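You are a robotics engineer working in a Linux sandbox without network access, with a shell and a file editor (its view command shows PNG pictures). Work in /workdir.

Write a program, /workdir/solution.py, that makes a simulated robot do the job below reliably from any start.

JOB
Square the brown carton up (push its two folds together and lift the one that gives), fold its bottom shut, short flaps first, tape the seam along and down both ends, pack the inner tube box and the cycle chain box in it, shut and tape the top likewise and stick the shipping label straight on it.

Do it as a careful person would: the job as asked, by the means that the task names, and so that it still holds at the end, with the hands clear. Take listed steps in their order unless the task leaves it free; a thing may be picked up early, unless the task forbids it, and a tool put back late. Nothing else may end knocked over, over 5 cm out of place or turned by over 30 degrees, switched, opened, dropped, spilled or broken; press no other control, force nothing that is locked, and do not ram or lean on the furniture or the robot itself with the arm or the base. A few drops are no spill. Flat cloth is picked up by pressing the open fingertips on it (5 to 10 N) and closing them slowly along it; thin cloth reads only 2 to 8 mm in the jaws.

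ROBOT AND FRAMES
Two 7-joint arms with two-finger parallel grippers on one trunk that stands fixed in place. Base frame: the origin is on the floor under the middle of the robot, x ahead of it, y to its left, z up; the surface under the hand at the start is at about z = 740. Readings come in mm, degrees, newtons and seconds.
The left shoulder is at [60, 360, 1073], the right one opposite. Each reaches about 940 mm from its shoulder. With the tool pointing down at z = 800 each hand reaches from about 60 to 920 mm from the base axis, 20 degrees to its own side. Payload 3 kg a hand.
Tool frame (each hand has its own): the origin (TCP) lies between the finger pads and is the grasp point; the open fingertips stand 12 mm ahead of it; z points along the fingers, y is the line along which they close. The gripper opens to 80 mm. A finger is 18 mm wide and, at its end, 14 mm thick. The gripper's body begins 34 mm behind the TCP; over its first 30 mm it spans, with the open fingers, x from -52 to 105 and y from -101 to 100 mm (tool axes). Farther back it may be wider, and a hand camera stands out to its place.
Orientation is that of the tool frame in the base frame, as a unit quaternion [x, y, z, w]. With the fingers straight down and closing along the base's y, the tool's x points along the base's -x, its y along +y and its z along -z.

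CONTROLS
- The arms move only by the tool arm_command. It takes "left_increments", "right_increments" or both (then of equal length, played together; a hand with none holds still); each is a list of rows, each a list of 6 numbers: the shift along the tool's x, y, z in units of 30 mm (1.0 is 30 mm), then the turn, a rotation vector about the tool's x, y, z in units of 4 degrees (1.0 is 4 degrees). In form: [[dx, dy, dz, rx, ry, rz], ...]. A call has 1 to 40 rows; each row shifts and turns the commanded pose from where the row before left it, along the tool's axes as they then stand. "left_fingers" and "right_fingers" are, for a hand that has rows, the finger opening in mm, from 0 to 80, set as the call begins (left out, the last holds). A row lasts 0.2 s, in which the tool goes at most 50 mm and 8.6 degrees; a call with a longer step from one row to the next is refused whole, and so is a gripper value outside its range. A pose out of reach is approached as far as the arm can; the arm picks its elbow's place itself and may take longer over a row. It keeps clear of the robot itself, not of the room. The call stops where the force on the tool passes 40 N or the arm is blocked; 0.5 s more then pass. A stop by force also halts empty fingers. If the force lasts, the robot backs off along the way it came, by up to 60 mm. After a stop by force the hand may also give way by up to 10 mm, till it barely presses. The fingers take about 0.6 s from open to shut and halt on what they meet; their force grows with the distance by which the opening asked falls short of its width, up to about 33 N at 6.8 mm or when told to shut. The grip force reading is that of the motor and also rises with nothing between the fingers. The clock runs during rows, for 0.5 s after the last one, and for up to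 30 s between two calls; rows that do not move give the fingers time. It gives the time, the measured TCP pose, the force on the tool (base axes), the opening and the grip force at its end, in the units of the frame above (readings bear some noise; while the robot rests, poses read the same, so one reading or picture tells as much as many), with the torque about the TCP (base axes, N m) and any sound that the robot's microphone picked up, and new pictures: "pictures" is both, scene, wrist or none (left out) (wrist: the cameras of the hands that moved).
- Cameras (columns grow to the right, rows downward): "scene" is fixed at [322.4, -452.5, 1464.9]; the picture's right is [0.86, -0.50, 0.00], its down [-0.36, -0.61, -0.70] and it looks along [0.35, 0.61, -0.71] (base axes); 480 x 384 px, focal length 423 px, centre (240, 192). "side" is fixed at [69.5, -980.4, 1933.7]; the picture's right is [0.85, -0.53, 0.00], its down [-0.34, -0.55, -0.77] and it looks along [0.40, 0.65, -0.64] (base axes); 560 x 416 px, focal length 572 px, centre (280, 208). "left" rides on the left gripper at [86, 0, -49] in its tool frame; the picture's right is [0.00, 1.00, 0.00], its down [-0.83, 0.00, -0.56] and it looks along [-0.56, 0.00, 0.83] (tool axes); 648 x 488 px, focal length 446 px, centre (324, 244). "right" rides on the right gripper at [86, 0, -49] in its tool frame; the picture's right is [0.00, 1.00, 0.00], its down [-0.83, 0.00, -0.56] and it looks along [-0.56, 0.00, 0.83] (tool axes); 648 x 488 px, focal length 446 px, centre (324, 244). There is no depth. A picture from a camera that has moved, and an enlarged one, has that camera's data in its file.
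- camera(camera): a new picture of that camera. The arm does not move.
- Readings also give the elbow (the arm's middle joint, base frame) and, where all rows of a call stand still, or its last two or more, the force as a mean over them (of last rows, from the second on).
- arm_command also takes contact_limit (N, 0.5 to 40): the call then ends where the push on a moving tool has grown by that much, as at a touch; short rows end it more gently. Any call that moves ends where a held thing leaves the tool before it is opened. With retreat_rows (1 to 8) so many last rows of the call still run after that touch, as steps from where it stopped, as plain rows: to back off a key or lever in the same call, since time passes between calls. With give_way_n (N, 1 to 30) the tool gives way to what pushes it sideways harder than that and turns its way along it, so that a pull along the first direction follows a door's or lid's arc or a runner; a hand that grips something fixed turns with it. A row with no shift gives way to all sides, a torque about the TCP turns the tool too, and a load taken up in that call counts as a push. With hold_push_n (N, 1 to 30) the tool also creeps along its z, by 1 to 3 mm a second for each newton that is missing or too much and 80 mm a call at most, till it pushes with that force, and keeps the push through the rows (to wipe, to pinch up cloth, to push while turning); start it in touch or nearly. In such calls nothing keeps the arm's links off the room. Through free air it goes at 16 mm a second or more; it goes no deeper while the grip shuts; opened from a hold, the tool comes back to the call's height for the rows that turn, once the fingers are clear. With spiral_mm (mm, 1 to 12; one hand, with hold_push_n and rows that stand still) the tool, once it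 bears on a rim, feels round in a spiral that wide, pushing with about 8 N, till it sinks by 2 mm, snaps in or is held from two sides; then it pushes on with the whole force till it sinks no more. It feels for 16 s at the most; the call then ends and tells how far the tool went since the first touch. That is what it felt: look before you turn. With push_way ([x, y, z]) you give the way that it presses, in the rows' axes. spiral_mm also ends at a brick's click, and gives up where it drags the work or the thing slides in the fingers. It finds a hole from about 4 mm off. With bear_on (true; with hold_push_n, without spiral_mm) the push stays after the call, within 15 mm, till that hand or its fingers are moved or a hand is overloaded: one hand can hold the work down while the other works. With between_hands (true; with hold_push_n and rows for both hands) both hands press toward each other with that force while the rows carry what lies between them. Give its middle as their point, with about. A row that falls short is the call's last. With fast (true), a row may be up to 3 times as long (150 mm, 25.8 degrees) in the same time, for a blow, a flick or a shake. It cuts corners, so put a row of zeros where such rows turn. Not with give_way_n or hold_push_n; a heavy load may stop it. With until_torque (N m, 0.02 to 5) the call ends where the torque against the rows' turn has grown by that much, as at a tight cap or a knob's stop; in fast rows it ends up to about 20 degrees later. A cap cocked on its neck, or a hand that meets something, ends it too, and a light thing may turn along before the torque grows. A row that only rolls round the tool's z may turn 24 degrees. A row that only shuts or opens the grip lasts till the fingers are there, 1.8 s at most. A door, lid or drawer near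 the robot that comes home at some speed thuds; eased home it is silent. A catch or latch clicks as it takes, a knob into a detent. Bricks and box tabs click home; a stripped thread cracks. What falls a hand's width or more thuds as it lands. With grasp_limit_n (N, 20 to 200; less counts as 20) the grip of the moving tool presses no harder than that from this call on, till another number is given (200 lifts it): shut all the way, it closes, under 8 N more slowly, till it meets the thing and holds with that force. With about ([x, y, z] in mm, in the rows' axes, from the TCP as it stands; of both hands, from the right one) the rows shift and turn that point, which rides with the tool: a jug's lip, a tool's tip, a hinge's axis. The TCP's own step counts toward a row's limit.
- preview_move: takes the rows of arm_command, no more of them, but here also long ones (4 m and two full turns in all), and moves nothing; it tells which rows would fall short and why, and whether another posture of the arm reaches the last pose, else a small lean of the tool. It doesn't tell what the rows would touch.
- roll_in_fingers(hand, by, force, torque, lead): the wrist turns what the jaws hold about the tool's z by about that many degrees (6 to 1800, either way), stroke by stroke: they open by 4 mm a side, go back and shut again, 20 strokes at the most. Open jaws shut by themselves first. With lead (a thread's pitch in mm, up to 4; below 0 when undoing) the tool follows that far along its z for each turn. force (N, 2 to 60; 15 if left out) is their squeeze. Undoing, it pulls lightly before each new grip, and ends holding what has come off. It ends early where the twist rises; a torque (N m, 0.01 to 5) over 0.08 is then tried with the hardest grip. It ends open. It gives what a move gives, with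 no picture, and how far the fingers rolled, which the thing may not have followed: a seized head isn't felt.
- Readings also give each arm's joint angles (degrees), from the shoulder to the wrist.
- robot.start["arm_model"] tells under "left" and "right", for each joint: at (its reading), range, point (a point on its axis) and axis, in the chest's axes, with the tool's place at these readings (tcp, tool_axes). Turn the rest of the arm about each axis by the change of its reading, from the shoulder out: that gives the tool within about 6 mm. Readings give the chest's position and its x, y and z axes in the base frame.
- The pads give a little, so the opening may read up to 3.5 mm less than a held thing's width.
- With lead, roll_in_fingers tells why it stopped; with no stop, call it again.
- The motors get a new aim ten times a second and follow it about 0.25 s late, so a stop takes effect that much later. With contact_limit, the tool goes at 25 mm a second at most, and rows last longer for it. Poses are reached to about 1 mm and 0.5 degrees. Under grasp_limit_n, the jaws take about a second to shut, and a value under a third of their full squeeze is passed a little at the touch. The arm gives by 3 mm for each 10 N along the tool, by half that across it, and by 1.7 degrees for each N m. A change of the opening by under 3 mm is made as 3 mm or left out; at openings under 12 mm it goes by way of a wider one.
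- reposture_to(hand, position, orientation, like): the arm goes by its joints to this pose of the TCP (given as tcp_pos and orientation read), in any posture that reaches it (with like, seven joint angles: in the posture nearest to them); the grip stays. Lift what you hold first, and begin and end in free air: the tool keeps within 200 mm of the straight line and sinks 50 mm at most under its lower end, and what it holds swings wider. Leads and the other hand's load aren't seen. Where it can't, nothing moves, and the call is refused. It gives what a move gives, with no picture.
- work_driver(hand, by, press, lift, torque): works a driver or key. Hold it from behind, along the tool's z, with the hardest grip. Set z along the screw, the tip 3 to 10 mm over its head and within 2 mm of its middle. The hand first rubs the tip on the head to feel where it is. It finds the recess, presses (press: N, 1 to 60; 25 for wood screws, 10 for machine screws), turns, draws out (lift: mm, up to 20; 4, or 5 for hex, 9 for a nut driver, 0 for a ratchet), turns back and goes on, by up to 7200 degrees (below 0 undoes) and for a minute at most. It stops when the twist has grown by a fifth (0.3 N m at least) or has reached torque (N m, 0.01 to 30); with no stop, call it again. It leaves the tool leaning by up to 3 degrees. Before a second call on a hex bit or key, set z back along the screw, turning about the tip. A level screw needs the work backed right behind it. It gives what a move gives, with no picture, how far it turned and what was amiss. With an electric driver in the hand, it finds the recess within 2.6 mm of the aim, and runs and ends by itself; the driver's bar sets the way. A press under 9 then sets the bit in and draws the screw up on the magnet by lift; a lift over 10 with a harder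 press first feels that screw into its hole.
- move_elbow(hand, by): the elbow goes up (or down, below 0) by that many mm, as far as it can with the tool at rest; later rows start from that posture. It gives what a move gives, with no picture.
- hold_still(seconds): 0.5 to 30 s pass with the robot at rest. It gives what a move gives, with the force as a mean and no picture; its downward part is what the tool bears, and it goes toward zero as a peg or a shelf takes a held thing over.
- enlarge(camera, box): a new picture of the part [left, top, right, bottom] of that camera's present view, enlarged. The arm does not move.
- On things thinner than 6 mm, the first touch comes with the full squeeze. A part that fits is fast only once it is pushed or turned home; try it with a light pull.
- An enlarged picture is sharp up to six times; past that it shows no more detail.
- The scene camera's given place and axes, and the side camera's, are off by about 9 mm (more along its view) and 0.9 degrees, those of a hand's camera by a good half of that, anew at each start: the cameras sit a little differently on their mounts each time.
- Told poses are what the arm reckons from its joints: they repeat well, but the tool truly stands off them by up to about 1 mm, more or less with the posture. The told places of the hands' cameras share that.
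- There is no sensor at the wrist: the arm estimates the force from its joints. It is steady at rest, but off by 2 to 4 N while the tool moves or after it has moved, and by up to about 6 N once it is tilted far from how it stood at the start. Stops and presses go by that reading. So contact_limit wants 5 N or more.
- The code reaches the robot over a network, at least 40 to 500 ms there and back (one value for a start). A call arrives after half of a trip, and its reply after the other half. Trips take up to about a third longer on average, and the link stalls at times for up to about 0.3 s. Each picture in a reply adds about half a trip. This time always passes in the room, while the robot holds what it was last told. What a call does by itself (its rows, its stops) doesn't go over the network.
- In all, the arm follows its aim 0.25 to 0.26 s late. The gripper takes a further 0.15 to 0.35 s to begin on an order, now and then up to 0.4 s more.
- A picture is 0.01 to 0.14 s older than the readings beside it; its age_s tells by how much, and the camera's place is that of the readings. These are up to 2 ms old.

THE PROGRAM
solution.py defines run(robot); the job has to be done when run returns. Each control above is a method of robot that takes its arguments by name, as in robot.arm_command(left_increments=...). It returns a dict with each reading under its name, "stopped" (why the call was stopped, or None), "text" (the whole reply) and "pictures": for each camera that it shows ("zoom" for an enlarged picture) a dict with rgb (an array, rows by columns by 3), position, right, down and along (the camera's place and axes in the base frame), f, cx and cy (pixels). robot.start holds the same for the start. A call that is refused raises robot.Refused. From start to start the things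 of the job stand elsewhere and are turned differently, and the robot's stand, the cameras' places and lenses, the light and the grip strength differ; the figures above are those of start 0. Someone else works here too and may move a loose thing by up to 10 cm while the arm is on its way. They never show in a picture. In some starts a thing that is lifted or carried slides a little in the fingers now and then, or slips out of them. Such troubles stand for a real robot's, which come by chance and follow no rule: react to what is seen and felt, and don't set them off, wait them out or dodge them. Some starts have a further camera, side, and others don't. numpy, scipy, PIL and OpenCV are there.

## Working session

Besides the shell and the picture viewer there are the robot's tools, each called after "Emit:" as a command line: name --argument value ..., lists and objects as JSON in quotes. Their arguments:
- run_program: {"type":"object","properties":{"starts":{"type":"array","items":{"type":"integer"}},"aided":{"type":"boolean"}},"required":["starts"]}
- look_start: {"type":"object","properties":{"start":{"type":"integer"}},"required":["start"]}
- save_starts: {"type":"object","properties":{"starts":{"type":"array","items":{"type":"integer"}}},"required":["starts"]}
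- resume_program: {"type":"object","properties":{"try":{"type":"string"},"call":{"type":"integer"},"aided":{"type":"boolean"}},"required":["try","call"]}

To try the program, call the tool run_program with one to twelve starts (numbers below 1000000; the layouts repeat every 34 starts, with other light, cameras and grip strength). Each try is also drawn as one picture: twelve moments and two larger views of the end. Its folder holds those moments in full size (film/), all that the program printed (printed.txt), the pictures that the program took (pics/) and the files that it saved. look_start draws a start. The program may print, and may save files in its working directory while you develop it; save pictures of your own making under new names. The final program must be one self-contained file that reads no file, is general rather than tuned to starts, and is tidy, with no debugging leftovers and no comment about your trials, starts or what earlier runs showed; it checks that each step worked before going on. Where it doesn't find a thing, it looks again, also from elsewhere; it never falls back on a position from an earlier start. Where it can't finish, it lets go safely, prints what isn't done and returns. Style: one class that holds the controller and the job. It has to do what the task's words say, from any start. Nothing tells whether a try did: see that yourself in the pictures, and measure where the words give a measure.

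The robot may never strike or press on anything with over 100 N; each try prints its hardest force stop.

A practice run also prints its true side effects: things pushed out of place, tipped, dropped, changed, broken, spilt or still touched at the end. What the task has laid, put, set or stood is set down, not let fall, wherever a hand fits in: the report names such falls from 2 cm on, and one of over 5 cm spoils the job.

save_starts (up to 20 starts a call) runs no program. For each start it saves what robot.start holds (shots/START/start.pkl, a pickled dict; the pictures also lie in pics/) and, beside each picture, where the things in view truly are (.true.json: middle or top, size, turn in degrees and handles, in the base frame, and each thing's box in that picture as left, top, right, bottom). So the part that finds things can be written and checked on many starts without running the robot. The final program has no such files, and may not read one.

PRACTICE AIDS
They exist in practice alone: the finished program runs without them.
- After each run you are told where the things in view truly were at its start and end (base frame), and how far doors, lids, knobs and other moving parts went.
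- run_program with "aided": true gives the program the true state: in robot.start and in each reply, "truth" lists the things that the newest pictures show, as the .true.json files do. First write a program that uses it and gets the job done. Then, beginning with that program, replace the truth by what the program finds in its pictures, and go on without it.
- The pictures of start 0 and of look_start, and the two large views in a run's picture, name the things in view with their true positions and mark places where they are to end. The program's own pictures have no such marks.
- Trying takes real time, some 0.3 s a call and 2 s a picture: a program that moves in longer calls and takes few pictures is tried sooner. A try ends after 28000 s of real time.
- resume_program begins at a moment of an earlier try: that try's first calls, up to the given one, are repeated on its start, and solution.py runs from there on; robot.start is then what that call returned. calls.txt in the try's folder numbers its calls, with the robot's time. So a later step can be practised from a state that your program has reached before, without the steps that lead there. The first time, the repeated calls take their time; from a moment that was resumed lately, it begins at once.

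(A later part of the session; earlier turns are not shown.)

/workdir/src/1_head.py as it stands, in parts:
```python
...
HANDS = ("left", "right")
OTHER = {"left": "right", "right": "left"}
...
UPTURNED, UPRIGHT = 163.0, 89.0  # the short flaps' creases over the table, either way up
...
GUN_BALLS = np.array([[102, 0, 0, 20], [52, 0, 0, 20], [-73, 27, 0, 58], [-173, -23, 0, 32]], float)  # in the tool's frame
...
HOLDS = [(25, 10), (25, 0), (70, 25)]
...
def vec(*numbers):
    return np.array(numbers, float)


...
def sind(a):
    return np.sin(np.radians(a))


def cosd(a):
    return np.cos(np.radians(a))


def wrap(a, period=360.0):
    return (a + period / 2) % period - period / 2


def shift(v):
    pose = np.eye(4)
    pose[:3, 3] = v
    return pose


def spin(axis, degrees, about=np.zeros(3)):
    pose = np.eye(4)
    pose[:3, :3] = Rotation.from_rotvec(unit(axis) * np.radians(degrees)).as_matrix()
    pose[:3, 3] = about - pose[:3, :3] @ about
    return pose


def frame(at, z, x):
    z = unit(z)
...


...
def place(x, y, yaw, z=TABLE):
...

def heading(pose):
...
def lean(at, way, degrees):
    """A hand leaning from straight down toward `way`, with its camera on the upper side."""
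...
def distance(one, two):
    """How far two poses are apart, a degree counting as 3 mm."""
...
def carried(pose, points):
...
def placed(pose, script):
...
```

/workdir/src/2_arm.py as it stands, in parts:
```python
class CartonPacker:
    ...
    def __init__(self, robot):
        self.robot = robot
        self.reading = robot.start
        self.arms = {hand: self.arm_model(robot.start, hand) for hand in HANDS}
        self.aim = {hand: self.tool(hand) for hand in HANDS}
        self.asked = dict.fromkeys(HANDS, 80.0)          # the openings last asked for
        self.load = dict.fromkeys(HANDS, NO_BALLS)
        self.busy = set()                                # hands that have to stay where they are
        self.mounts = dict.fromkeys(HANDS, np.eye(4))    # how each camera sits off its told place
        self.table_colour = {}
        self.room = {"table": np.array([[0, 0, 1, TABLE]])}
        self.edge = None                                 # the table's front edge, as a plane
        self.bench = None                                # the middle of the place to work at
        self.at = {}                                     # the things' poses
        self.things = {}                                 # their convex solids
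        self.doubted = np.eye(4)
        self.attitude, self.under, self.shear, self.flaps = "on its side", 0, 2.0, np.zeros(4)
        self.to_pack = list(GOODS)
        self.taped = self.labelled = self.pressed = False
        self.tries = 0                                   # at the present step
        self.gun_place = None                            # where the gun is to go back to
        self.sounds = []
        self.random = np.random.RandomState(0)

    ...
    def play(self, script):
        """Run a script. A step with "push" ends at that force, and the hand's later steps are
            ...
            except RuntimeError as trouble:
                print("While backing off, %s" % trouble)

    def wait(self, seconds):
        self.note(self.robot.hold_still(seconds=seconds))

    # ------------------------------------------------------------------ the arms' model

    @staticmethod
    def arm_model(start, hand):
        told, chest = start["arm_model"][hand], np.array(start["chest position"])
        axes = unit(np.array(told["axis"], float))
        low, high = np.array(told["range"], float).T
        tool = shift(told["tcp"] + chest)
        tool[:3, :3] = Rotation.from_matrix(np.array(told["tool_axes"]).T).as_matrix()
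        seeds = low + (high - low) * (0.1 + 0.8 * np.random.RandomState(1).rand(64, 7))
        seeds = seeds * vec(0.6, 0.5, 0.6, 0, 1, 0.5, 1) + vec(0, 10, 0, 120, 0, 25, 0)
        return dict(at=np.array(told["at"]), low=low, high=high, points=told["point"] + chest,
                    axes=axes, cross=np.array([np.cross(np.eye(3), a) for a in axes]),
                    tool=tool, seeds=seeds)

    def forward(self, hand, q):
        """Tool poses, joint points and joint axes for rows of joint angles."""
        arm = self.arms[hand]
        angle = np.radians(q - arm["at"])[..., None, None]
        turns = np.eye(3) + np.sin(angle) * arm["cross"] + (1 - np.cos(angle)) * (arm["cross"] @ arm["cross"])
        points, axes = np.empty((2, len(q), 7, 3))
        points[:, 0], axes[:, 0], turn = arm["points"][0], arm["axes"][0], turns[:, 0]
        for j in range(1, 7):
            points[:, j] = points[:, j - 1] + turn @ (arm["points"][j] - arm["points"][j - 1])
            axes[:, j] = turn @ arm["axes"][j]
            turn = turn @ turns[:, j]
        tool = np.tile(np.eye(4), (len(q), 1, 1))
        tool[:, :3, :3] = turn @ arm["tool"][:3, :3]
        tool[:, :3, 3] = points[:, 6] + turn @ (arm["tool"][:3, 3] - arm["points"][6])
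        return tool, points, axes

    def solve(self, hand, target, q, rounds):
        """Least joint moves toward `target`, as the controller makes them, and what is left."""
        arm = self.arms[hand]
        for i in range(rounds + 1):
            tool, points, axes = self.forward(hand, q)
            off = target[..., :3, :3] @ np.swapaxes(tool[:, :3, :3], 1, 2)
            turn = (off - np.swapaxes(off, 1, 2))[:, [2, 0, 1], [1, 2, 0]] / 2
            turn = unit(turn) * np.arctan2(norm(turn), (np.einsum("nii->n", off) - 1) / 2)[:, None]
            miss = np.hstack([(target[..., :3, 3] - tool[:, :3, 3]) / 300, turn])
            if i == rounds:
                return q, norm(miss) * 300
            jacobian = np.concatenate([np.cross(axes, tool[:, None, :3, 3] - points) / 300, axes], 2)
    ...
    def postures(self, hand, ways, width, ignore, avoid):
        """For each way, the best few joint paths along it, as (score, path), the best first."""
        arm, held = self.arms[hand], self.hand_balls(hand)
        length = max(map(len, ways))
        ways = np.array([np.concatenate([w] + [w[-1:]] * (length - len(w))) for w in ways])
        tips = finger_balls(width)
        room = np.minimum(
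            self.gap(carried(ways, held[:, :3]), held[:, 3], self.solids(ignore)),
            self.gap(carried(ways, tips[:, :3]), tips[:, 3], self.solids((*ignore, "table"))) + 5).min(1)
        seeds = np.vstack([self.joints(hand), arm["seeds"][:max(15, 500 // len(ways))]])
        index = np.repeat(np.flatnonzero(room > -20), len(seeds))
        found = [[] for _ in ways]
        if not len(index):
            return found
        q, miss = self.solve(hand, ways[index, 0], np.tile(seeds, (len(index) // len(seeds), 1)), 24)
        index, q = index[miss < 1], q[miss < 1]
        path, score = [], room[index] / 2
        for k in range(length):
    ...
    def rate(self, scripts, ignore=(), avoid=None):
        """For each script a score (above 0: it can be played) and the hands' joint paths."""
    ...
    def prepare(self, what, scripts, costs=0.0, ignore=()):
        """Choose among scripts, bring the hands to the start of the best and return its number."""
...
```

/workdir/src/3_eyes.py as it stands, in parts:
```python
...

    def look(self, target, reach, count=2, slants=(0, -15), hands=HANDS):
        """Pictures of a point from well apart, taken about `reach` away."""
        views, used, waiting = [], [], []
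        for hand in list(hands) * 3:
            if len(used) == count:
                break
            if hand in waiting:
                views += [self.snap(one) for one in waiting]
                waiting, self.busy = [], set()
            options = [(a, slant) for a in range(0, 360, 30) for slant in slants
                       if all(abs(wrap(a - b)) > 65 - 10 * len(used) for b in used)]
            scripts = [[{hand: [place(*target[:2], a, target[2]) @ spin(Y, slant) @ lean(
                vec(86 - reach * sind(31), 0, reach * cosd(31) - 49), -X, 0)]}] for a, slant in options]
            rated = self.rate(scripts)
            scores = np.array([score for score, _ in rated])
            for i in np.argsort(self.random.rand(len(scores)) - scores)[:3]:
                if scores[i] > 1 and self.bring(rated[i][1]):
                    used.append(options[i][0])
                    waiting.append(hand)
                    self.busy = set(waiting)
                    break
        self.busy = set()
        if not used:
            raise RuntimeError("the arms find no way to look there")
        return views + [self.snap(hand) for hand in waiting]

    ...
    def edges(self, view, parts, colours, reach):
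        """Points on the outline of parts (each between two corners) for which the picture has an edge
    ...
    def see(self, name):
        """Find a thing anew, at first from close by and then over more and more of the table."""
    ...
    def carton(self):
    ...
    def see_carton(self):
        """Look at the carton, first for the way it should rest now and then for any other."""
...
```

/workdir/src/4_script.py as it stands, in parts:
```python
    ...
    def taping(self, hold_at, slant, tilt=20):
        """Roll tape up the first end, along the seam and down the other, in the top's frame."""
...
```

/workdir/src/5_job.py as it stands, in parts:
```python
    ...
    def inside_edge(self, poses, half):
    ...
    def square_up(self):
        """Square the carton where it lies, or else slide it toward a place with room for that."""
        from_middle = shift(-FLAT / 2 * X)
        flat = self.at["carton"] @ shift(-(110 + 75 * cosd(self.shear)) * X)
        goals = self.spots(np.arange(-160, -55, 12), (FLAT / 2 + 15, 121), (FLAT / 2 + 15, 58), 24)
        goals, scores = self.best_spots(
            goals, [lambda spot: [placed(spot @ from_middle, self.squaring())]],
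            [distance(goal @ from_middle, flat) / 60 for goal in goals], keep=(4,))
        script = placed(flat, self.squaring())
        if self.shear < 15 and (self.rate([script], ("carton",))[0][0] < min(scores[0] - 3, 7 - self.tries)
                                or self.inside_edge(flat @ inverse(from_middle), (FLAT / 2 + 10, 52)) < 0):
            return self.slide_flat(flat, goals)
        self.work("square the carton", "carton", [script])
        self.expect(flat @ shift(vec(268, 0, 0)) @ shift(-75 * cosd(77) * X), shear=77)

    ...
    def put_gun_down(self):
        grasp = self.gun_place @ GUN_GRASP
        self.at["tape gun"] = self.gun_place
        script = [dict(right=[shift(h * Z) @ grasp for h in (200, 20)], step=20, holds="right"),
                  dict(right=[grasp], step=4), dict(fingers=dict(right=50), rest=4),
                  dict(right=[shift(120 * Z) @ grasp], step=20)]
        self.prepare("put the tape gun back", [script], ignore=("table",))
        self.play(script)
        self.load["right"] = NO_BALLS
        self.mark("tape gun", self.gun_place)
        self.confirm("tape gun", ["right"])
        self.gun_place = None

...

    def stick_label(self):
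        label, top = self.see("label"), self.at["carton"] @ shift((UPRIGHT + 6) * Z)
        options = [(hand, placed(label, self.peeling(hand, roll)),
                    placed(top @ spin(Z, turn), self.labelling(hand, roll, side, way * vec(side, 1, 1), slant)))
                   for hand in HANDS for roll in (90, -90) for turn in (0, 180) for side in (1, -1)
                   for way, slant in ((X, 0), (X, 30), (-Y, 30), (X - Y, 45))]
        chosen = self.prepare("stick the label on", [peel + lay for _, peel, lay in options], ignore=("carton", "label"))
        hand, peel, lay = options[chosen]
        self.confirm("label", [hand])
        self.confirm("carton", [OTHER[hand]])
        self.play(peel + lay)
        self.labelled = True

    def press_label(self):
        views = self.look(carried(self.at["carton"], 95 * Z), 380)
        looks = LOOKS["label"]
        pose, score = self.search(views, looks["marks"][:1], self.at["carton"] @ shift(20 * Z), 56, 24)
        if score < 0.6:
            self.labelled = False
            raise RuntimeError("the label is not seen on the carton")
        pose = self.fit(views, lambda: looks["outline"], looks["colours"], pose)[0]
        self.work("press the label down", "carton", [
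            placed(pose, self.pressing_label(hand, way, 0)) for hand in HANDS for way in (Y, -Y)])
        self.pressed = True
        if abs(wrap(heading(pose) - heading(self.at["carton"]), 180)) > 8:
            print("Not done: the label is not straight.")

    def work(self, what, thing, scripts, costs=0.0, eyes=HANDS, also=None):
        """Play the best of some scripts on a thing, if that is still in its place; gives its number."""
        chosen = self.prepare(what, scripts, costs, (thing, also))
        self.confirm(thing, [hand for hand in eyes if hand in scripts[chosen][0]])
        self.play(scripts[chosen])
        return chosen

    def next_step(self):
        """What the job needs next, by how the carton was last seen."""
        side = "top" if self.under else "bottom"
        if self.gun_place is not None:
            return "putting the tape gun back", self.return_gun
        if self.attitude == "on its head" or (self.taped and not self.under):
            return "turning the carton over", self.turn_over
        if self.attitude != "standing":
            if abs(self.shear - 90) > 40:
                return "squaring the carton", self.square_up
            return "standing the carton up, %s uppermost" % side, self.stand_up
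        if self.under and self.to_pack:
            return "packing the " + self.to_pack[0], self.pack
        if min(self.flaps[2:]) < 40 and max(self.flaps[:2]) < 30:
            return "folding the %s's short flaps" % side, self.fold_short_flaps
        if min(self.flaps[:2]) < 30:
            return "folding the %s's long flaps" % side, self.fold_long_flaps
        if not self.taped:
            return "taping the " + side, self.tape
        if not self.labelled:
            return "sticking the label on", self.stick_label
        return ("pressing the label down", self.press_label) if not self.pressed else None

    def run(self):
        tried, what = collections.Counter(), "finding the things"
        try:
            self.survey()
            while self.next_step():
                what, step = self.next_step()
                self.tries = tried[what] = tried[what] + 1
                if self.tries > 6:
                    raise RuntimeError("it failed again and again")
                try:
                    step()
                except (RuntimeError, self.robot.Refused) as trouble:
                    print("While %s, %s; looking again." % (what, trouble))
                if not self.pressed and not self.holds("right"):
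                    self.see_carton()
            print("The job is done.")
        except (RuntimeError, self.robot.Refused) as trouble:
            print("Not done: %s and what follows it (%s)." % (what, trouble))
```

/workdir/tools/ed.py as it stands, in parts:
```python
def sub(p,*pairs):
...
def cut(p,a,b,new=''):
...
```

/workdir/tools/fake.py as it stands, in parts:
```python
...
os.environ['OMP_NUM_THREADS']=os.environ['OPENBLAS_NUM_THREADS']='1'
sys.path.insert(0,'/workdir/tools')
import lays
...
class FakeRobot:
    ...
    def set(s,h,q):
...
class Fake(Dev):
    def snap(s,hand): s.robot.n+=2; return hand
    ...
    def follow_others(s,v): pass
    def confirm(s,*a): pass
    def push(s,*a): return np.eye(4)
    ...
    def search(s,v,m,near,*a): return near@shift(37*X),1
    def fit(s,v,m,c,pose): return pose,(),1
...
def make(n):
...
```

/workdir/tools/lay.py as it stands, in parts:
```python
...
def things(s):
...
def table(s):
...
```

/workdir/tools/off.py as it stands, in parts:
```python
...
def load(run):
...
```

```bash
cd /workdir && python3 - <<'EOF'
import sys; sys.path.insert(0,'/workdir/tools')
from ed import *
sub('5_job.py','flat @ shift(vec(268, 0, 0)) @ shift(-75 * cosd(77) * X)','flat @ shift(264 * X)')
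sub('2_arm.py','''arm["seeds"][:max(15, 500 // len(ways))]])''','''arm["seeds"][:0 if hand in self.busy else max(15, 500 // len(ways))]])''')
sub('3_eyes.py','''count=2, slants=(0, -15), hands=HANDS):''','''count=2, slants=(0, -15)):''',
'''        views, used, waiting = [], [], []
        for hand in list(hands) * 3:''','''        views, used, waiting, busy = [], [], [], self.busy
        for hand in [hand for hand in HANDS if hand not in busy] * 3:''',
'waiting, self.busy = [], set()','waiting, self.busy = [], busy',
'self.busy = set(waiting)','self.busy = busy | set(waiting)',
'''        self.busy = set()
        if not used''','''        self.busy = busy
        if not used''')
cut('3_eyes.py','    def confirm(',None,'''    def in_place(self, name, hands):
        """Whether a thing is still where it was seen, judged from where the hands hover."""
        pose = self.at[name]
        parts, colours = (self.carton(), CARD) if name == "carton" else (LOOKS[name]["outline"], LOOKS[name]["colours"])
        found = [self.edges(self.snap(hand), carried(pose, parts), colours, 10) for hand in hands]
        on_edge, in_sight = np.sum([(len(points[0]), count) for points, count in found], 0)
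        if on_edge > 0.55 * (in_sight - 10) or distance(pose, self.doubted) < 8:
            return True
        self.doubted = pose
        return False
''')
cut('4_script.py','''    @staticmethod
    def peeling(''',None,'''    @staticmethod
    def peeling(hand, grip):
        """Pinch the end of the label that stands out of the feeder and draw it off, in its frame."""
        def go(*moves, **how):
            return dict(how, **{hand: [lean(vec(0, -55 - back, 78 + up), Y, 53) @ grip for back, up in moves]})

        return [go((30, 70), fingers={hand: 44}), go((30, 0), step=10), go((0, 0), step=5),
                dict(fingers={hand: 0}, rest=6), go((45, 6), (70, 40), step=6), go((70, 190), step=12)]

    @staticmethod
    def labelling(hand, grip):
        """Lay the hanging label down from its free end and draw the fingers off it, in its frame to be."""
        def go(*points, **how):
            return dict(how, **{hand: [lean(vec(0, 57 - back, 75 + up), Y, angle) @ grip for back, up, angle in points]})

        arc = [(108 * cosd(a) - (48 - a) / 20, 108 * sind(a), np.interp(a, [12, 30], [46, 53]))
               for a in (48, 42, 36, 30, 24, 19, 14.5)]
        return [go((72, 170, 53), step=12, turn=3), go((72, 90, 53), step=10), go(*arc, step=4),
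                dict(fingers={hand: 16}, rest=5), go((125, 28, 46), step=4), go((160, 42, 46), step=6),
                go((170, 120, 46), step=15)]

    @staticmethod
    def pressing_label(hand, way, slant):
        """Press the label down with spread fingers, stretch by stretch, in its frame."""
        def at(along, up):
            return lean(vec(0, along, 75 + up), way, slant) @ shift(-(12.6 + slant / 6) * Z)

        script = [{hand: [at(46, 110)], "fingers": {hand: 30}}]
        for along in (46, 23, 0, -23, -46):
            script += [{hand: [at(along, 14)], "step": 15}, {hand: [at(along, -5)], "step": 5, "push": 11},
                       {hand: [at(along, 14)], "step": 10}]
        return script + [{hand: [at(-46, 110)], "step": 20}]
''')
cut('5_job.py','    def stick_label(','    def next_step(','''    def stick_label(self):
        """Take the label off its feeder, lay it along one half of the top and press it down."""
        label = self.see("label")
        options = [(hand, spin(Z, roll) @ spin(Y, aside), spin(Z, turn) @ shift(vec(side, 0, UPRIGHT + 6 - 75)))
                   for aside in (0, -16, 16, -32, 32) for hand in HANDS for roll in (90, -90)
                   for turn in (0, 180) for side in (-37, 37)]
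        hand, grip, spot = options[self.prepare("stick the label on", [
            placed(label, self.peeling(hand, grip)) + placed(self.at["carton"] @ spot, self.labelling(hand, grip))
            for hand, grip, spot in options], np.repeat([0, 3, 3, 8, 8], 16), ("carton", "label"))]
        if not self.in_place("label", [hand]):
            raise RuntimeError("the label is not where it was")
        self.play(placed(label, self.peeling(hand, grip)))
        self.busy = {hand}
        try:
            if not self.in_place("carton", self.watch("carton")):
                self.see_carton()
            spot = self.at["carton"] @ spot
            laying = placed(spot, self.labelling(hand, grip))
            self.play(laying[:3])
            self.press_label(spot, OTHER[hand], laying[3:])
        finally:
            self.busy = set()
        self.check_label()

    def press_label(self, spot, helper, release):
        """The helper keeps the label down while the other hand lets go, if it can get there."""
        def scripts(hands):
            return [placed(spot, self.pressing_label(hand, way, slant)) for hand in hands
                    for way, slant in ((Y, 0), (-Y, 0), (Y, -25), (-Y, 25))]

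        try:
            first = [script[:3] for script in scripts([helper])]
            first = first[self.prepare("hold the label down", first, ignore=("carton",))]
        except RuntimeError:
            first = []
        self.play(first + release + [{helper: first[0][helper], "step": 20}] if first else release)
        self.busy = set()
        self.play(scripts(HANDS)[self.prepare("press the label down", scripts(HANDS), ignore=("carton",))])

    def check_label(self):
        views, looks = self.see_carton(), LOOKS["label"]
        pose, score = self.search(views, looks["marks"][:1], self.at["carton"] @ shift((UPRIGHT + 6 - 75) * Z), 56, 24)
        if score < 0.6:
            raise RuntimeError("the label is not seen on the carton")
        self.labelled = True
        pose = self.fit(views, lambda: looks["outline"], looks["colours"], pose)[0]
        if abs(wrap(heading(pose) - heading(self.at["carton"]), 180)) > 8:
            raise RuntimeError("the label is not straight")

    def work(self, what, thing, scripts, costs=0.0, eyes=HANDS, also=None):
        """Play the best of some scripts on a thing, if that is still in its place; gives its number."""
        chosen = self.prepare(what, scripts, costs, (thing, also))
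        if not self.in_place(thing, [hand for hand in eyes if hand in scripts[chosen][0]]):
            raise RuntimeError("the %s is not where it was" % thing)
        self.play(scripts[chosen])
        return chosen

''')
sub('5_job.py','''        self.confirm("tape gun", ["right"])
        self.gun_place = None''','''        if self.in_place("tape gun", ["right"]):
            self.gun_place = None''',
'''        if not self.labelled:
            return "sticking the label on", self.stick_label
        return ("pressing the label down", self.press_label) if not self.pressed else None
''','''        return None if self.labelled else ("sticking the label on", self.stick_label)
''','if not self.pressed and not','if not self.labelled and not',
'''            if not self.in_place("carton", self.watch("carton")):
                self.see_carton()
''','''            self.see_carton()
''')
sub('2_arm.py','self.labelled = self.pressed = False','self.labelled = False')
EOF
sed -i 's/def confirm(s,\*a): pass/def in_place(s,*a): return True/' tools/fake.py
python3 tools/fake.py 9 0
cat > /tmp/t5.py <<'EOF'
import sys; sys.argv=['']; __name__='x'
exec(open('/workdir/tools/fake.py').read())
for n in (29,12):
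    b=make(n); b.attitude='standing'; b.load['right']=GUN_BALLS; b.things.pop('tape gun')
    print(n,b.table[:2,3])
    for x in (90,110,135,160):
        row=''
        for y in (-380,-430,-480,-530):
            for a in (70,85,100,115):
                P=b.table@shift(vec(x,y,0)); P=place(*P[:2,3],a)
                sc=[s for s,_ in b.rate([placed(P@shift(169*Z),b.taping(*h)) for h in HOLDS],('carton',))]
                row+=' %3.0f%s'%(max(sc),'*' if b.inside_edge(P,(85,120))>0 else '+' if b.inside_edge(P,(60,90))>0 else ' ')
            row+=' |'
        print(x,row)
EOF
python3 /tmp/t5.py
```

```text
9 #432 46s slid:12 (198,-475|-136) squa:20 (141,-530|-136) stan:11 (235,-515|-15) fold:19 fold:17 turn:20 (155,-475|85) take:19 tape:18 put:19 lay:15 (163,-463|110) stan:19 (99,-475|0) pack:1 pack:19 fold:20 fold:12 turn:19 (195,-475|85) take:19 tape:12 put:19 stic:5 hold:18 pres:20 OK
0 #373 41s slid:12 (198,-497|-136) squa:16 (141,-552|-136) stan:19 (185,-505|-15) fold:19 fold:17 turn:19 (141,-465|85) take:20 tape:19 put:19 lay:11 (142,-475|90) stan:19 (105,-545|0) pack:9 pack:20 fold:17 fold:12 turn:19 (141,-505|85) take:19 tape:12 put:19FAILED stick the label on [-99. -99. -99. -99. -99.]
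    left: left -49@5 | arm -813 q4 -29@24/30 own 5@5 miss 84 
29 [813.5 141.5]
90    5    5  -99  -99  |   1    0  -99  -99  | -99  -99   10  -99  | -99  -18   11  -99  |
110    6  -22  -99  -99+ |   2    3  -99  -99+ | -99    2    2  -99+ | -99    1  -10  -99+ |
135    7+ -99+ -99+ -99* |   1+   7+ -99+ -99* | -99+   6+ -99+ -99* | -99+   5+ -13+ -99* |
160    9* -99* -99* -99* |   3* -99* -99* -99* | -99*   9* -99* -99* | -99*   9* -99* -99* |
12 [812.5 141.5]
90    5    5  -99  -99  |   1    0  -22  -99  | -99  -99   10  -99  | -99  -18   11  -99  |
110    6  -17  -99  -99+ |   1    3  -99  -99+ | -99    2    2  -99+ | -99    1  -11  -99+ |
135    7+ -99+ -99+ -99* |   0+   7+ -99+ -99* | -99+   6+ -99+ -99* | -99+   5+ -13+ -99* |
160    9* -99* -99* -99* |   3* -99* -99* -99* | -99*   9* -99* -99* | -99*   9* -99* -99* |
```

```bash
cd /workdir && wc -l src/*.py tools/*.py exp.py && cat src/1_head.py src/1b_looks.py
```

```text
   202 src/1_head.py
    78 src/1b_looks.py
   426 src/2_arm.py
   314 src/3_eyes.py
   252 src/4_script.py
   321 src/5_job.py
     3 src/9_tail.py
    99 src/dev.py
    12 tools/build.py
    29 tools/cross.py
     7 tools/ed.py
    79 tools/fake.py
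    36 tools/lay.py
     8 tools/lays.py
    11 tools/m.py
    11 tools/mont.py
    12 tools/nul.py
    26 tools/off.py
    23 tools/ortho.py
    17 tools/reach.py
    21 tools/seamx.py
    10 tools/summ.py
    26 exp.py
  2023 total
"""Make up a carton, pack two boxes in it, tape it shut and label it, with two arms.

Lengths are in mm, angles in degrees, forces in N. A pose is a 4 x 4 matrix. A script is a list
of steps, and a step holds way points for one hand or both and how to run through them. The
same script is first rated on a model of the arms and the room and then played on the robot.
"""
import collections
import functools
import itertools

import cv2
import numpy as np
from numpy.lib.stride_tricks import sliding_window_view
from scipy.sparse.csgraph import dijkstra
from scipy.spatial.transform import Rotation

X, Y, Z = np.eye(3)
HANDS = ("left", "right")
OTHER = {"left": "right", "right": "left"}
TABLE = 740.0

FLAT = 370.3                     # the flat carton from fold to fold
UPTURNED, UPRIGHT = 163.0, 89.0  # the short flaps' creases over the table, either way up
SQUEEZE = 12.0                   # the force with which both hands carry the carton
ROLLER = np.array([141.0, -50.0, 29.0])  # in the gun's frame: x from handle to nose, z up as it lies
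GUN_GRASP = np.array([[-1, 0, 0, -38], [0, 1, 0, -17], [0, 0, -1, 29], [0, 0, 0, 1]], float)
GUN_BALLS = np.array([[102, 0, 0, 20], [52, 0, 0, 20], [-73, 27, 0, 58], [-173, -23, 0, 32]], float)  # in the tool's frame
NO_BALLS = np.zeros((0, 4))
HOLDS = [(25, 10), (25, 0), (70, 25)]
FOLDS = [(hand, side * X) for hand in HANDS for side in (1, -1)]

# Balls (x, y, z, radius) that fill a hand, in its tool frame: wrist, body, motor, camera.
HAND_BALLS = np.array(
    [[0, 0, -245, 50], [0, 0, -190, 50], [0, 0, -140, 46]]
    + [[0, y, z, 21] for y in (-81, -42, 0, 42, 81) for z in (-55, -88)]
    + [[-33, 0, -64, 21], [52, 0, -90, 20], [92, 0, -64, 20]], float)
ARM_RADII = np.array([85, 75, 65, 62, 64, 64, 60, 58, 42, 42, 54, 54, 55], float)
WRIST = slice(6, 13)             # the balls of the forearm and the wrist


def vec(*numbers):
    return np.array(numbers, float)


def norm(v):
    return np.linalg.norm(v, axis=-1)


def unit(v):
    return v / np.maximum(norm(v), 1e-9)[..., None]


def sind(a):
    return np.sin(np.radians(a))


def cosd(a):
    return np.cos(np.radians(a))


def wrap(a, period=360.0):
    return (a + period / 2) % period - period / 2


def shift(v):
    pose = np.eye(4)
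    pose[:3, 3] = v
    return pose


def spin(axis, degrees, about=np.zeros(3)):
    pose = np.eye(4)
    pose[:3, :3] = Rotation.from_rotvec(unit(axis) * np.radians(degrees)).as_matrix()
    pose[:3, 3] = about - pose[:3, :3] @ about
    return pose


def frame(at, z, x):
    z = unit(z)
    x = unit(x - z * (z @ x))
    pose = shift(at)
    pose[:3, :3] = np.column_stack([x, np.cross(z, x), z])
    return pose


def frame_of(numbers):
    """The pose for a shift and a rotation vector."""
    pose = shift(numbers[:3])
    pose[:3, :3] = Rotation.from_rotvec(numbers[3:], degrees=True).as_matrix()
    return pose


def place(x, y, yaw, z=TABLE):
    return shift(vec(x, y, z)) @ spin(Z, yaw)


def heading(pose):
    return np.degrees(np.arctan2(pose[1, 0], pose[0, 0]))


def lean(at, way, degrees):
    """A hand leaning from straight down toward `way`, with its camera on the upper side."""
    way = unit(way)
    return frame(at, way * sind(degrees) - Z * cosd(degrees), way * cosd(degrees) + Z * sind(degrees))


def by_tip(pose):
    """The hand moved so that the lower edge of its fingertips is where its grasp point was."""
    return pose @ shift(vec(7, 0, -11))


def finger_balls(width):
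    return np.array([[0, side * (width / 2 + out), z, radius]
                     for side in (1, -1) for out, z, radius in ((7, 3, 10), (12, -20, 14))])


def corners(low, high):
    return np.array(list(itertools.product(*zip(low, high))), float)


def outline_points(half):
    """Points along a rectangle about the origin in the plane z = 0."""
    ring = corners(-vec(*half), half)[[0, 1, 3, 2, 0]]
    points = np.concatenate([np.linspace(a, b, 14, endpoint=False) for a, b in zip(ring, ring[1:])])
    return np.column_stack([points, np.zeros(len(points))])


def distance(one, two):
    """How far two poses are apart, a degree counting as 3 mm."""
    turn = np.arccos(np.clip((np.sum(one[:3, :3] * two[:3, :3]) - 1) / 2, -1, 1))
    return norm(one[:3, 3] - two[:3, 3]) + 3 * np.degrees(turn)


def between(start, end, part):
    """The pose that part of the way from one pose to another."""
    pose = shift(start[:3, 3] + part * (end[:3, 3] - start[:3, 3]))
    turn = Rotation.from_matrix(end[:3, :3] @ start[:3, :3].T).as_rotvec()
    pose[:3, :3] = Rotation.from_rotvec(part * turn).as_matrix() @ start[:3, :3]
    return pose


def inverse(pose):
    return np.linalg.inv(pose)


def carried(pose, points):
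    return points @ np.swapaxes(pose[..., :3, :3], -1, -2) + pose[..., None, :3, 3].reshape(
        pose.shape[:-2] + (1,) * (np.ndim(points) > 1) + (3,))


def block(pose, low, high):
    """The six planes (outward normal, offset) of a box given in the frame `pose`."""
    normals = np.vstack([pose[:3, :3].T, -pose[:3, :3].T])
    return np.column_stack([normals, normals @ pose[:3, 3] + np.r_[high, -np.array(low, float)]])


def dense(way, step, turn):
    """Fill in way points (point, hand, 4, 4) so that no hand's step or turn is too large."""
    before, after = way[:-1], way[1:]
    turns = np.swapaxes(before[..., :3, :3], -1, -2) @ after[..., :3, :3]
    turns = Rotation.from_matrix(turns.reshape(-1, 3, 3)).as_rotvec().reshape(turns.shape[:-1])
    shifts = after[..., :3, 3] - before[..., :3, 3]
    counts = np.maximum(norm(shifts) / step, np.degrees(norm(turns)) / turn).max(1)
    counts = np.maximum(1, np.ceil(counts)).astype(int)
    leg = np.repeat(np.arange(len(counts)), counts)
    part = np.concatenate([np.arange(1, n + 1) / n for n in counts])[:, None, None]
    out = before[leg]
    out[..., :3, 3] += shifts[leg] * part
    out[..., :3, :3] = out[..., :3, :3] @ Rotation.from_rotvec(
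        (turns[leg] * part).reshape(-1, 3)).as_matrix().reshape(out[..., :3, :3].shape)
    return np.concatenate([way[:1], out])


def side_by_side(step, now):
    """The way points of a step for all hands in `now`; a hand with fewer waits at its last."""
    ways = [[pose] + list(step.get(hand, ())) for hand, pose in now.items()]
    length = max(2, *map(len, ways))
    return np.stack([way + way[-1:] * (length - len(way)) for way in ways], 1)


def placed(pose, script):
    return [{key: [pose @ p for p in value] if key in HANDS else value
             for key, value in step.items()} for step in script]


def timeline(script):
    """Each hand's poses all through a script, coarsely spaced and in step with each other."""
    now = {hand: next(step[hand][0] for step in script if hand in step)
           for hand in HANDS if any(hand in step for step in script)}
    way = [np.stack(list(now.values()))[None]]
    for step in script:
        way.append(side_by_side(step, now)[1:])
        now = dict(zip(now, way[-1][-1]))
    way = dense(np.concatenate(way), 60, 12)
    travelled = np.cumsum(np.r_[0, np.maximum(
        norm(np.diff(way[..., :3, 3], axis=0)) / 30,
        np.abs(np.diff(way[..., :3, :3], axis=0)).max((-1, -2)) / 0.1).max(1)])
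    keep = np.r_[True, np.diff(np.floor(travelled)) > 0]
    keep[-1] = True
    return dict(zip(now, np.swapaxes(way[keep], 0, 1)))



# What things look like, each in its own frame on the table: the convex parts of its outline
# (part, corner, 3), the colours inside it, points with the colour that they show (marks), and
# the boxes that the arms keep out of.

KINDS = ("table", "white", "card", "orange", "red", "blue", "dark", "hidden")
HIDDEN = KINDS.index("hidden")
# The first colours' log(red / green) and log(blue / green), less those of the table.
TINTS = np.array([[0, 0], [0.2, 0.17], [0.55, -0.3], [0.85, -0.7], [1.1, 0.05], [-0.3, 0.65]], np.float32)
CARD = ("card", "orange")
# How the carton may rest. Its own y runs along the seam and its z toward the flaps to fold next.
ATTITUDES = {"standing": np.eye(4), "on its head": spin(Y, 180),
             "on its side": frame(np.zeros(3), -Y, Z), "on its end": frame(np.zeros(3), Y, X)}
GOODS = {"inner tube box": ("blue", 115, 52, 48), "cycle chain box": ("orange", 100, 54, 32)}


def worth(colours, other):
    """What each kind of pixel counts for where one of `colours` is expected."""
    return np.array([1 if kind in colours else {"table": -1, "hidden": 0}.get(kind, other) for kind in KINDS],
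                    np.float32)


def carton_parts(attitude, under, shear, *flaps):
    """The carton's four walls, the flaps to fold next (the long ones first) and the other flaps."""
    across = vec(sind(shear), -cosd(shear), 0)
    walls, upper, lower = [], [], []
    for angle, middle, run, half, crease in zip(flaps, (75 * across, -75 * across, 110 * Y, -110 * Y),
                                                (Y, -Y, -across, across), (110, 110, 75, 75), (45.5, 45.5, 42, 42)):
        wall, hinge = frame(middle, Z, np.cross(run, Z)), vec(1.75, 0, crease)
        flap = corners((0, 4 - half, crease), (3.5, half - 4, crease + 75))
        walls.append(carried(wall, corners((0, -half, -crease), (3.5, half, crease))))
        upper.append(carried(wall @ spin(Y, -angle, hinge), flap))
        lower.append(carried(wall @ spin(X, 180) @ spin(Y, -under, hinge), flap))
    parts = carried(ATTITUDES[attitude], np.array(walls + upper + lower))
    return parts - Z * parts[..., 2].min()


def scatter(parts, spacing):
    """Points spread over convex parts, a little inside their edges."""
    parts = parts + 0.08 * (parts.mean(1, keepdims=True) - parts)
    points = ((parts[:, :, None] + parts[:, None]) / 2).reshape(-1, 3)
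    return points[np.unique(np.round(points / spacing), axis=0, return_index=True)[1]]


def patch(low, high, spacing):
    return np.array(list(itertools.product(*(np.linspace(a, b, int(round((b - a) / spacing)) + 1)
                                             for a, b in zip(low, high)))))


def disc(at, radius):
    return at + radius * np.column_stack([cosd(np.arange(0, 360, 45)), sind(np.arange(0, 360, 45)), np.zeros(8)])


def box_looks(colour, length, width, height):
    low, high = vec(-length / 2, -width / 2, 0), vec(length / 2, width / 2, height)
    top = patch(low + vec(4, 4, height), high - vec(4, 4, 0), 11)
    return dict(outline=corners(low, high)[None], colours=(colour, "white", "dark", "card"), boxes=[(low, high)],
                marks=[(top[np.abs(top[:, 1]) > width / 3], (colour,)), (top[np.abs(top[:, 1]) < 5], ("white",))])


LOOKS = {
    **{name: box_looks(*kind) for name, kind in GOODS.items()},
    "label": dict(
        outline=corners((-38, -57, 75), (38, 57, 75))[None], colours=("white",), boxes=[((-60, -33, 0), (60, 85, 76))],
        marks=[(patch((-33, -52, 75), (33, 52, 75), 16), ("white",)),
               (np.vstack([patch((-50, -25, 72), (-50, 75, 72), 14), patch((50, -25, 72), (50, 75, 72), 14),
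                           patch((-40, 72, 72), (40, 72, 72), 14)]), ("dark",))]),
    "tape gun": dict(
        outline=np.array([corners((-153, -27, 14), (-23, -7, 44)), disc(vec(35.5, 9.5, 56), 39)]), colours=("red",),
        boxes=[((-153, -28, 0), (-18, -6, 44)), ((60, -63, 0), (153, -15, 58)),
               ((-18, -21, 0), (89, 40, 58)), ((5, -44, 0), (66, 63, 58)), ((-7, -33, 0), (78, 52, 58))],
        marks=[(np.vstack([patch((-148, -17, 40), (-28, -17, 40), 10), disc(vec(35.5, 9.5, 56), 30)]), ("red",)),
               (disc(vec(35.5, 9.5, 54), 46), CARD)]),
    "leaflet": dict(
        outline=carried(spin(Y, 35), corners((0, -210, 0), (1, 210, 320)))[None], colours=("white", "card"), boxes=[],
        marks=[(carried(spin(Y, 35), patch((0, -200, 10), (0, 200, 250), 50)), ("white",)),
               (patch((-12, -200, 0), (-12, 200, 0), 20), ("table",))])}
```

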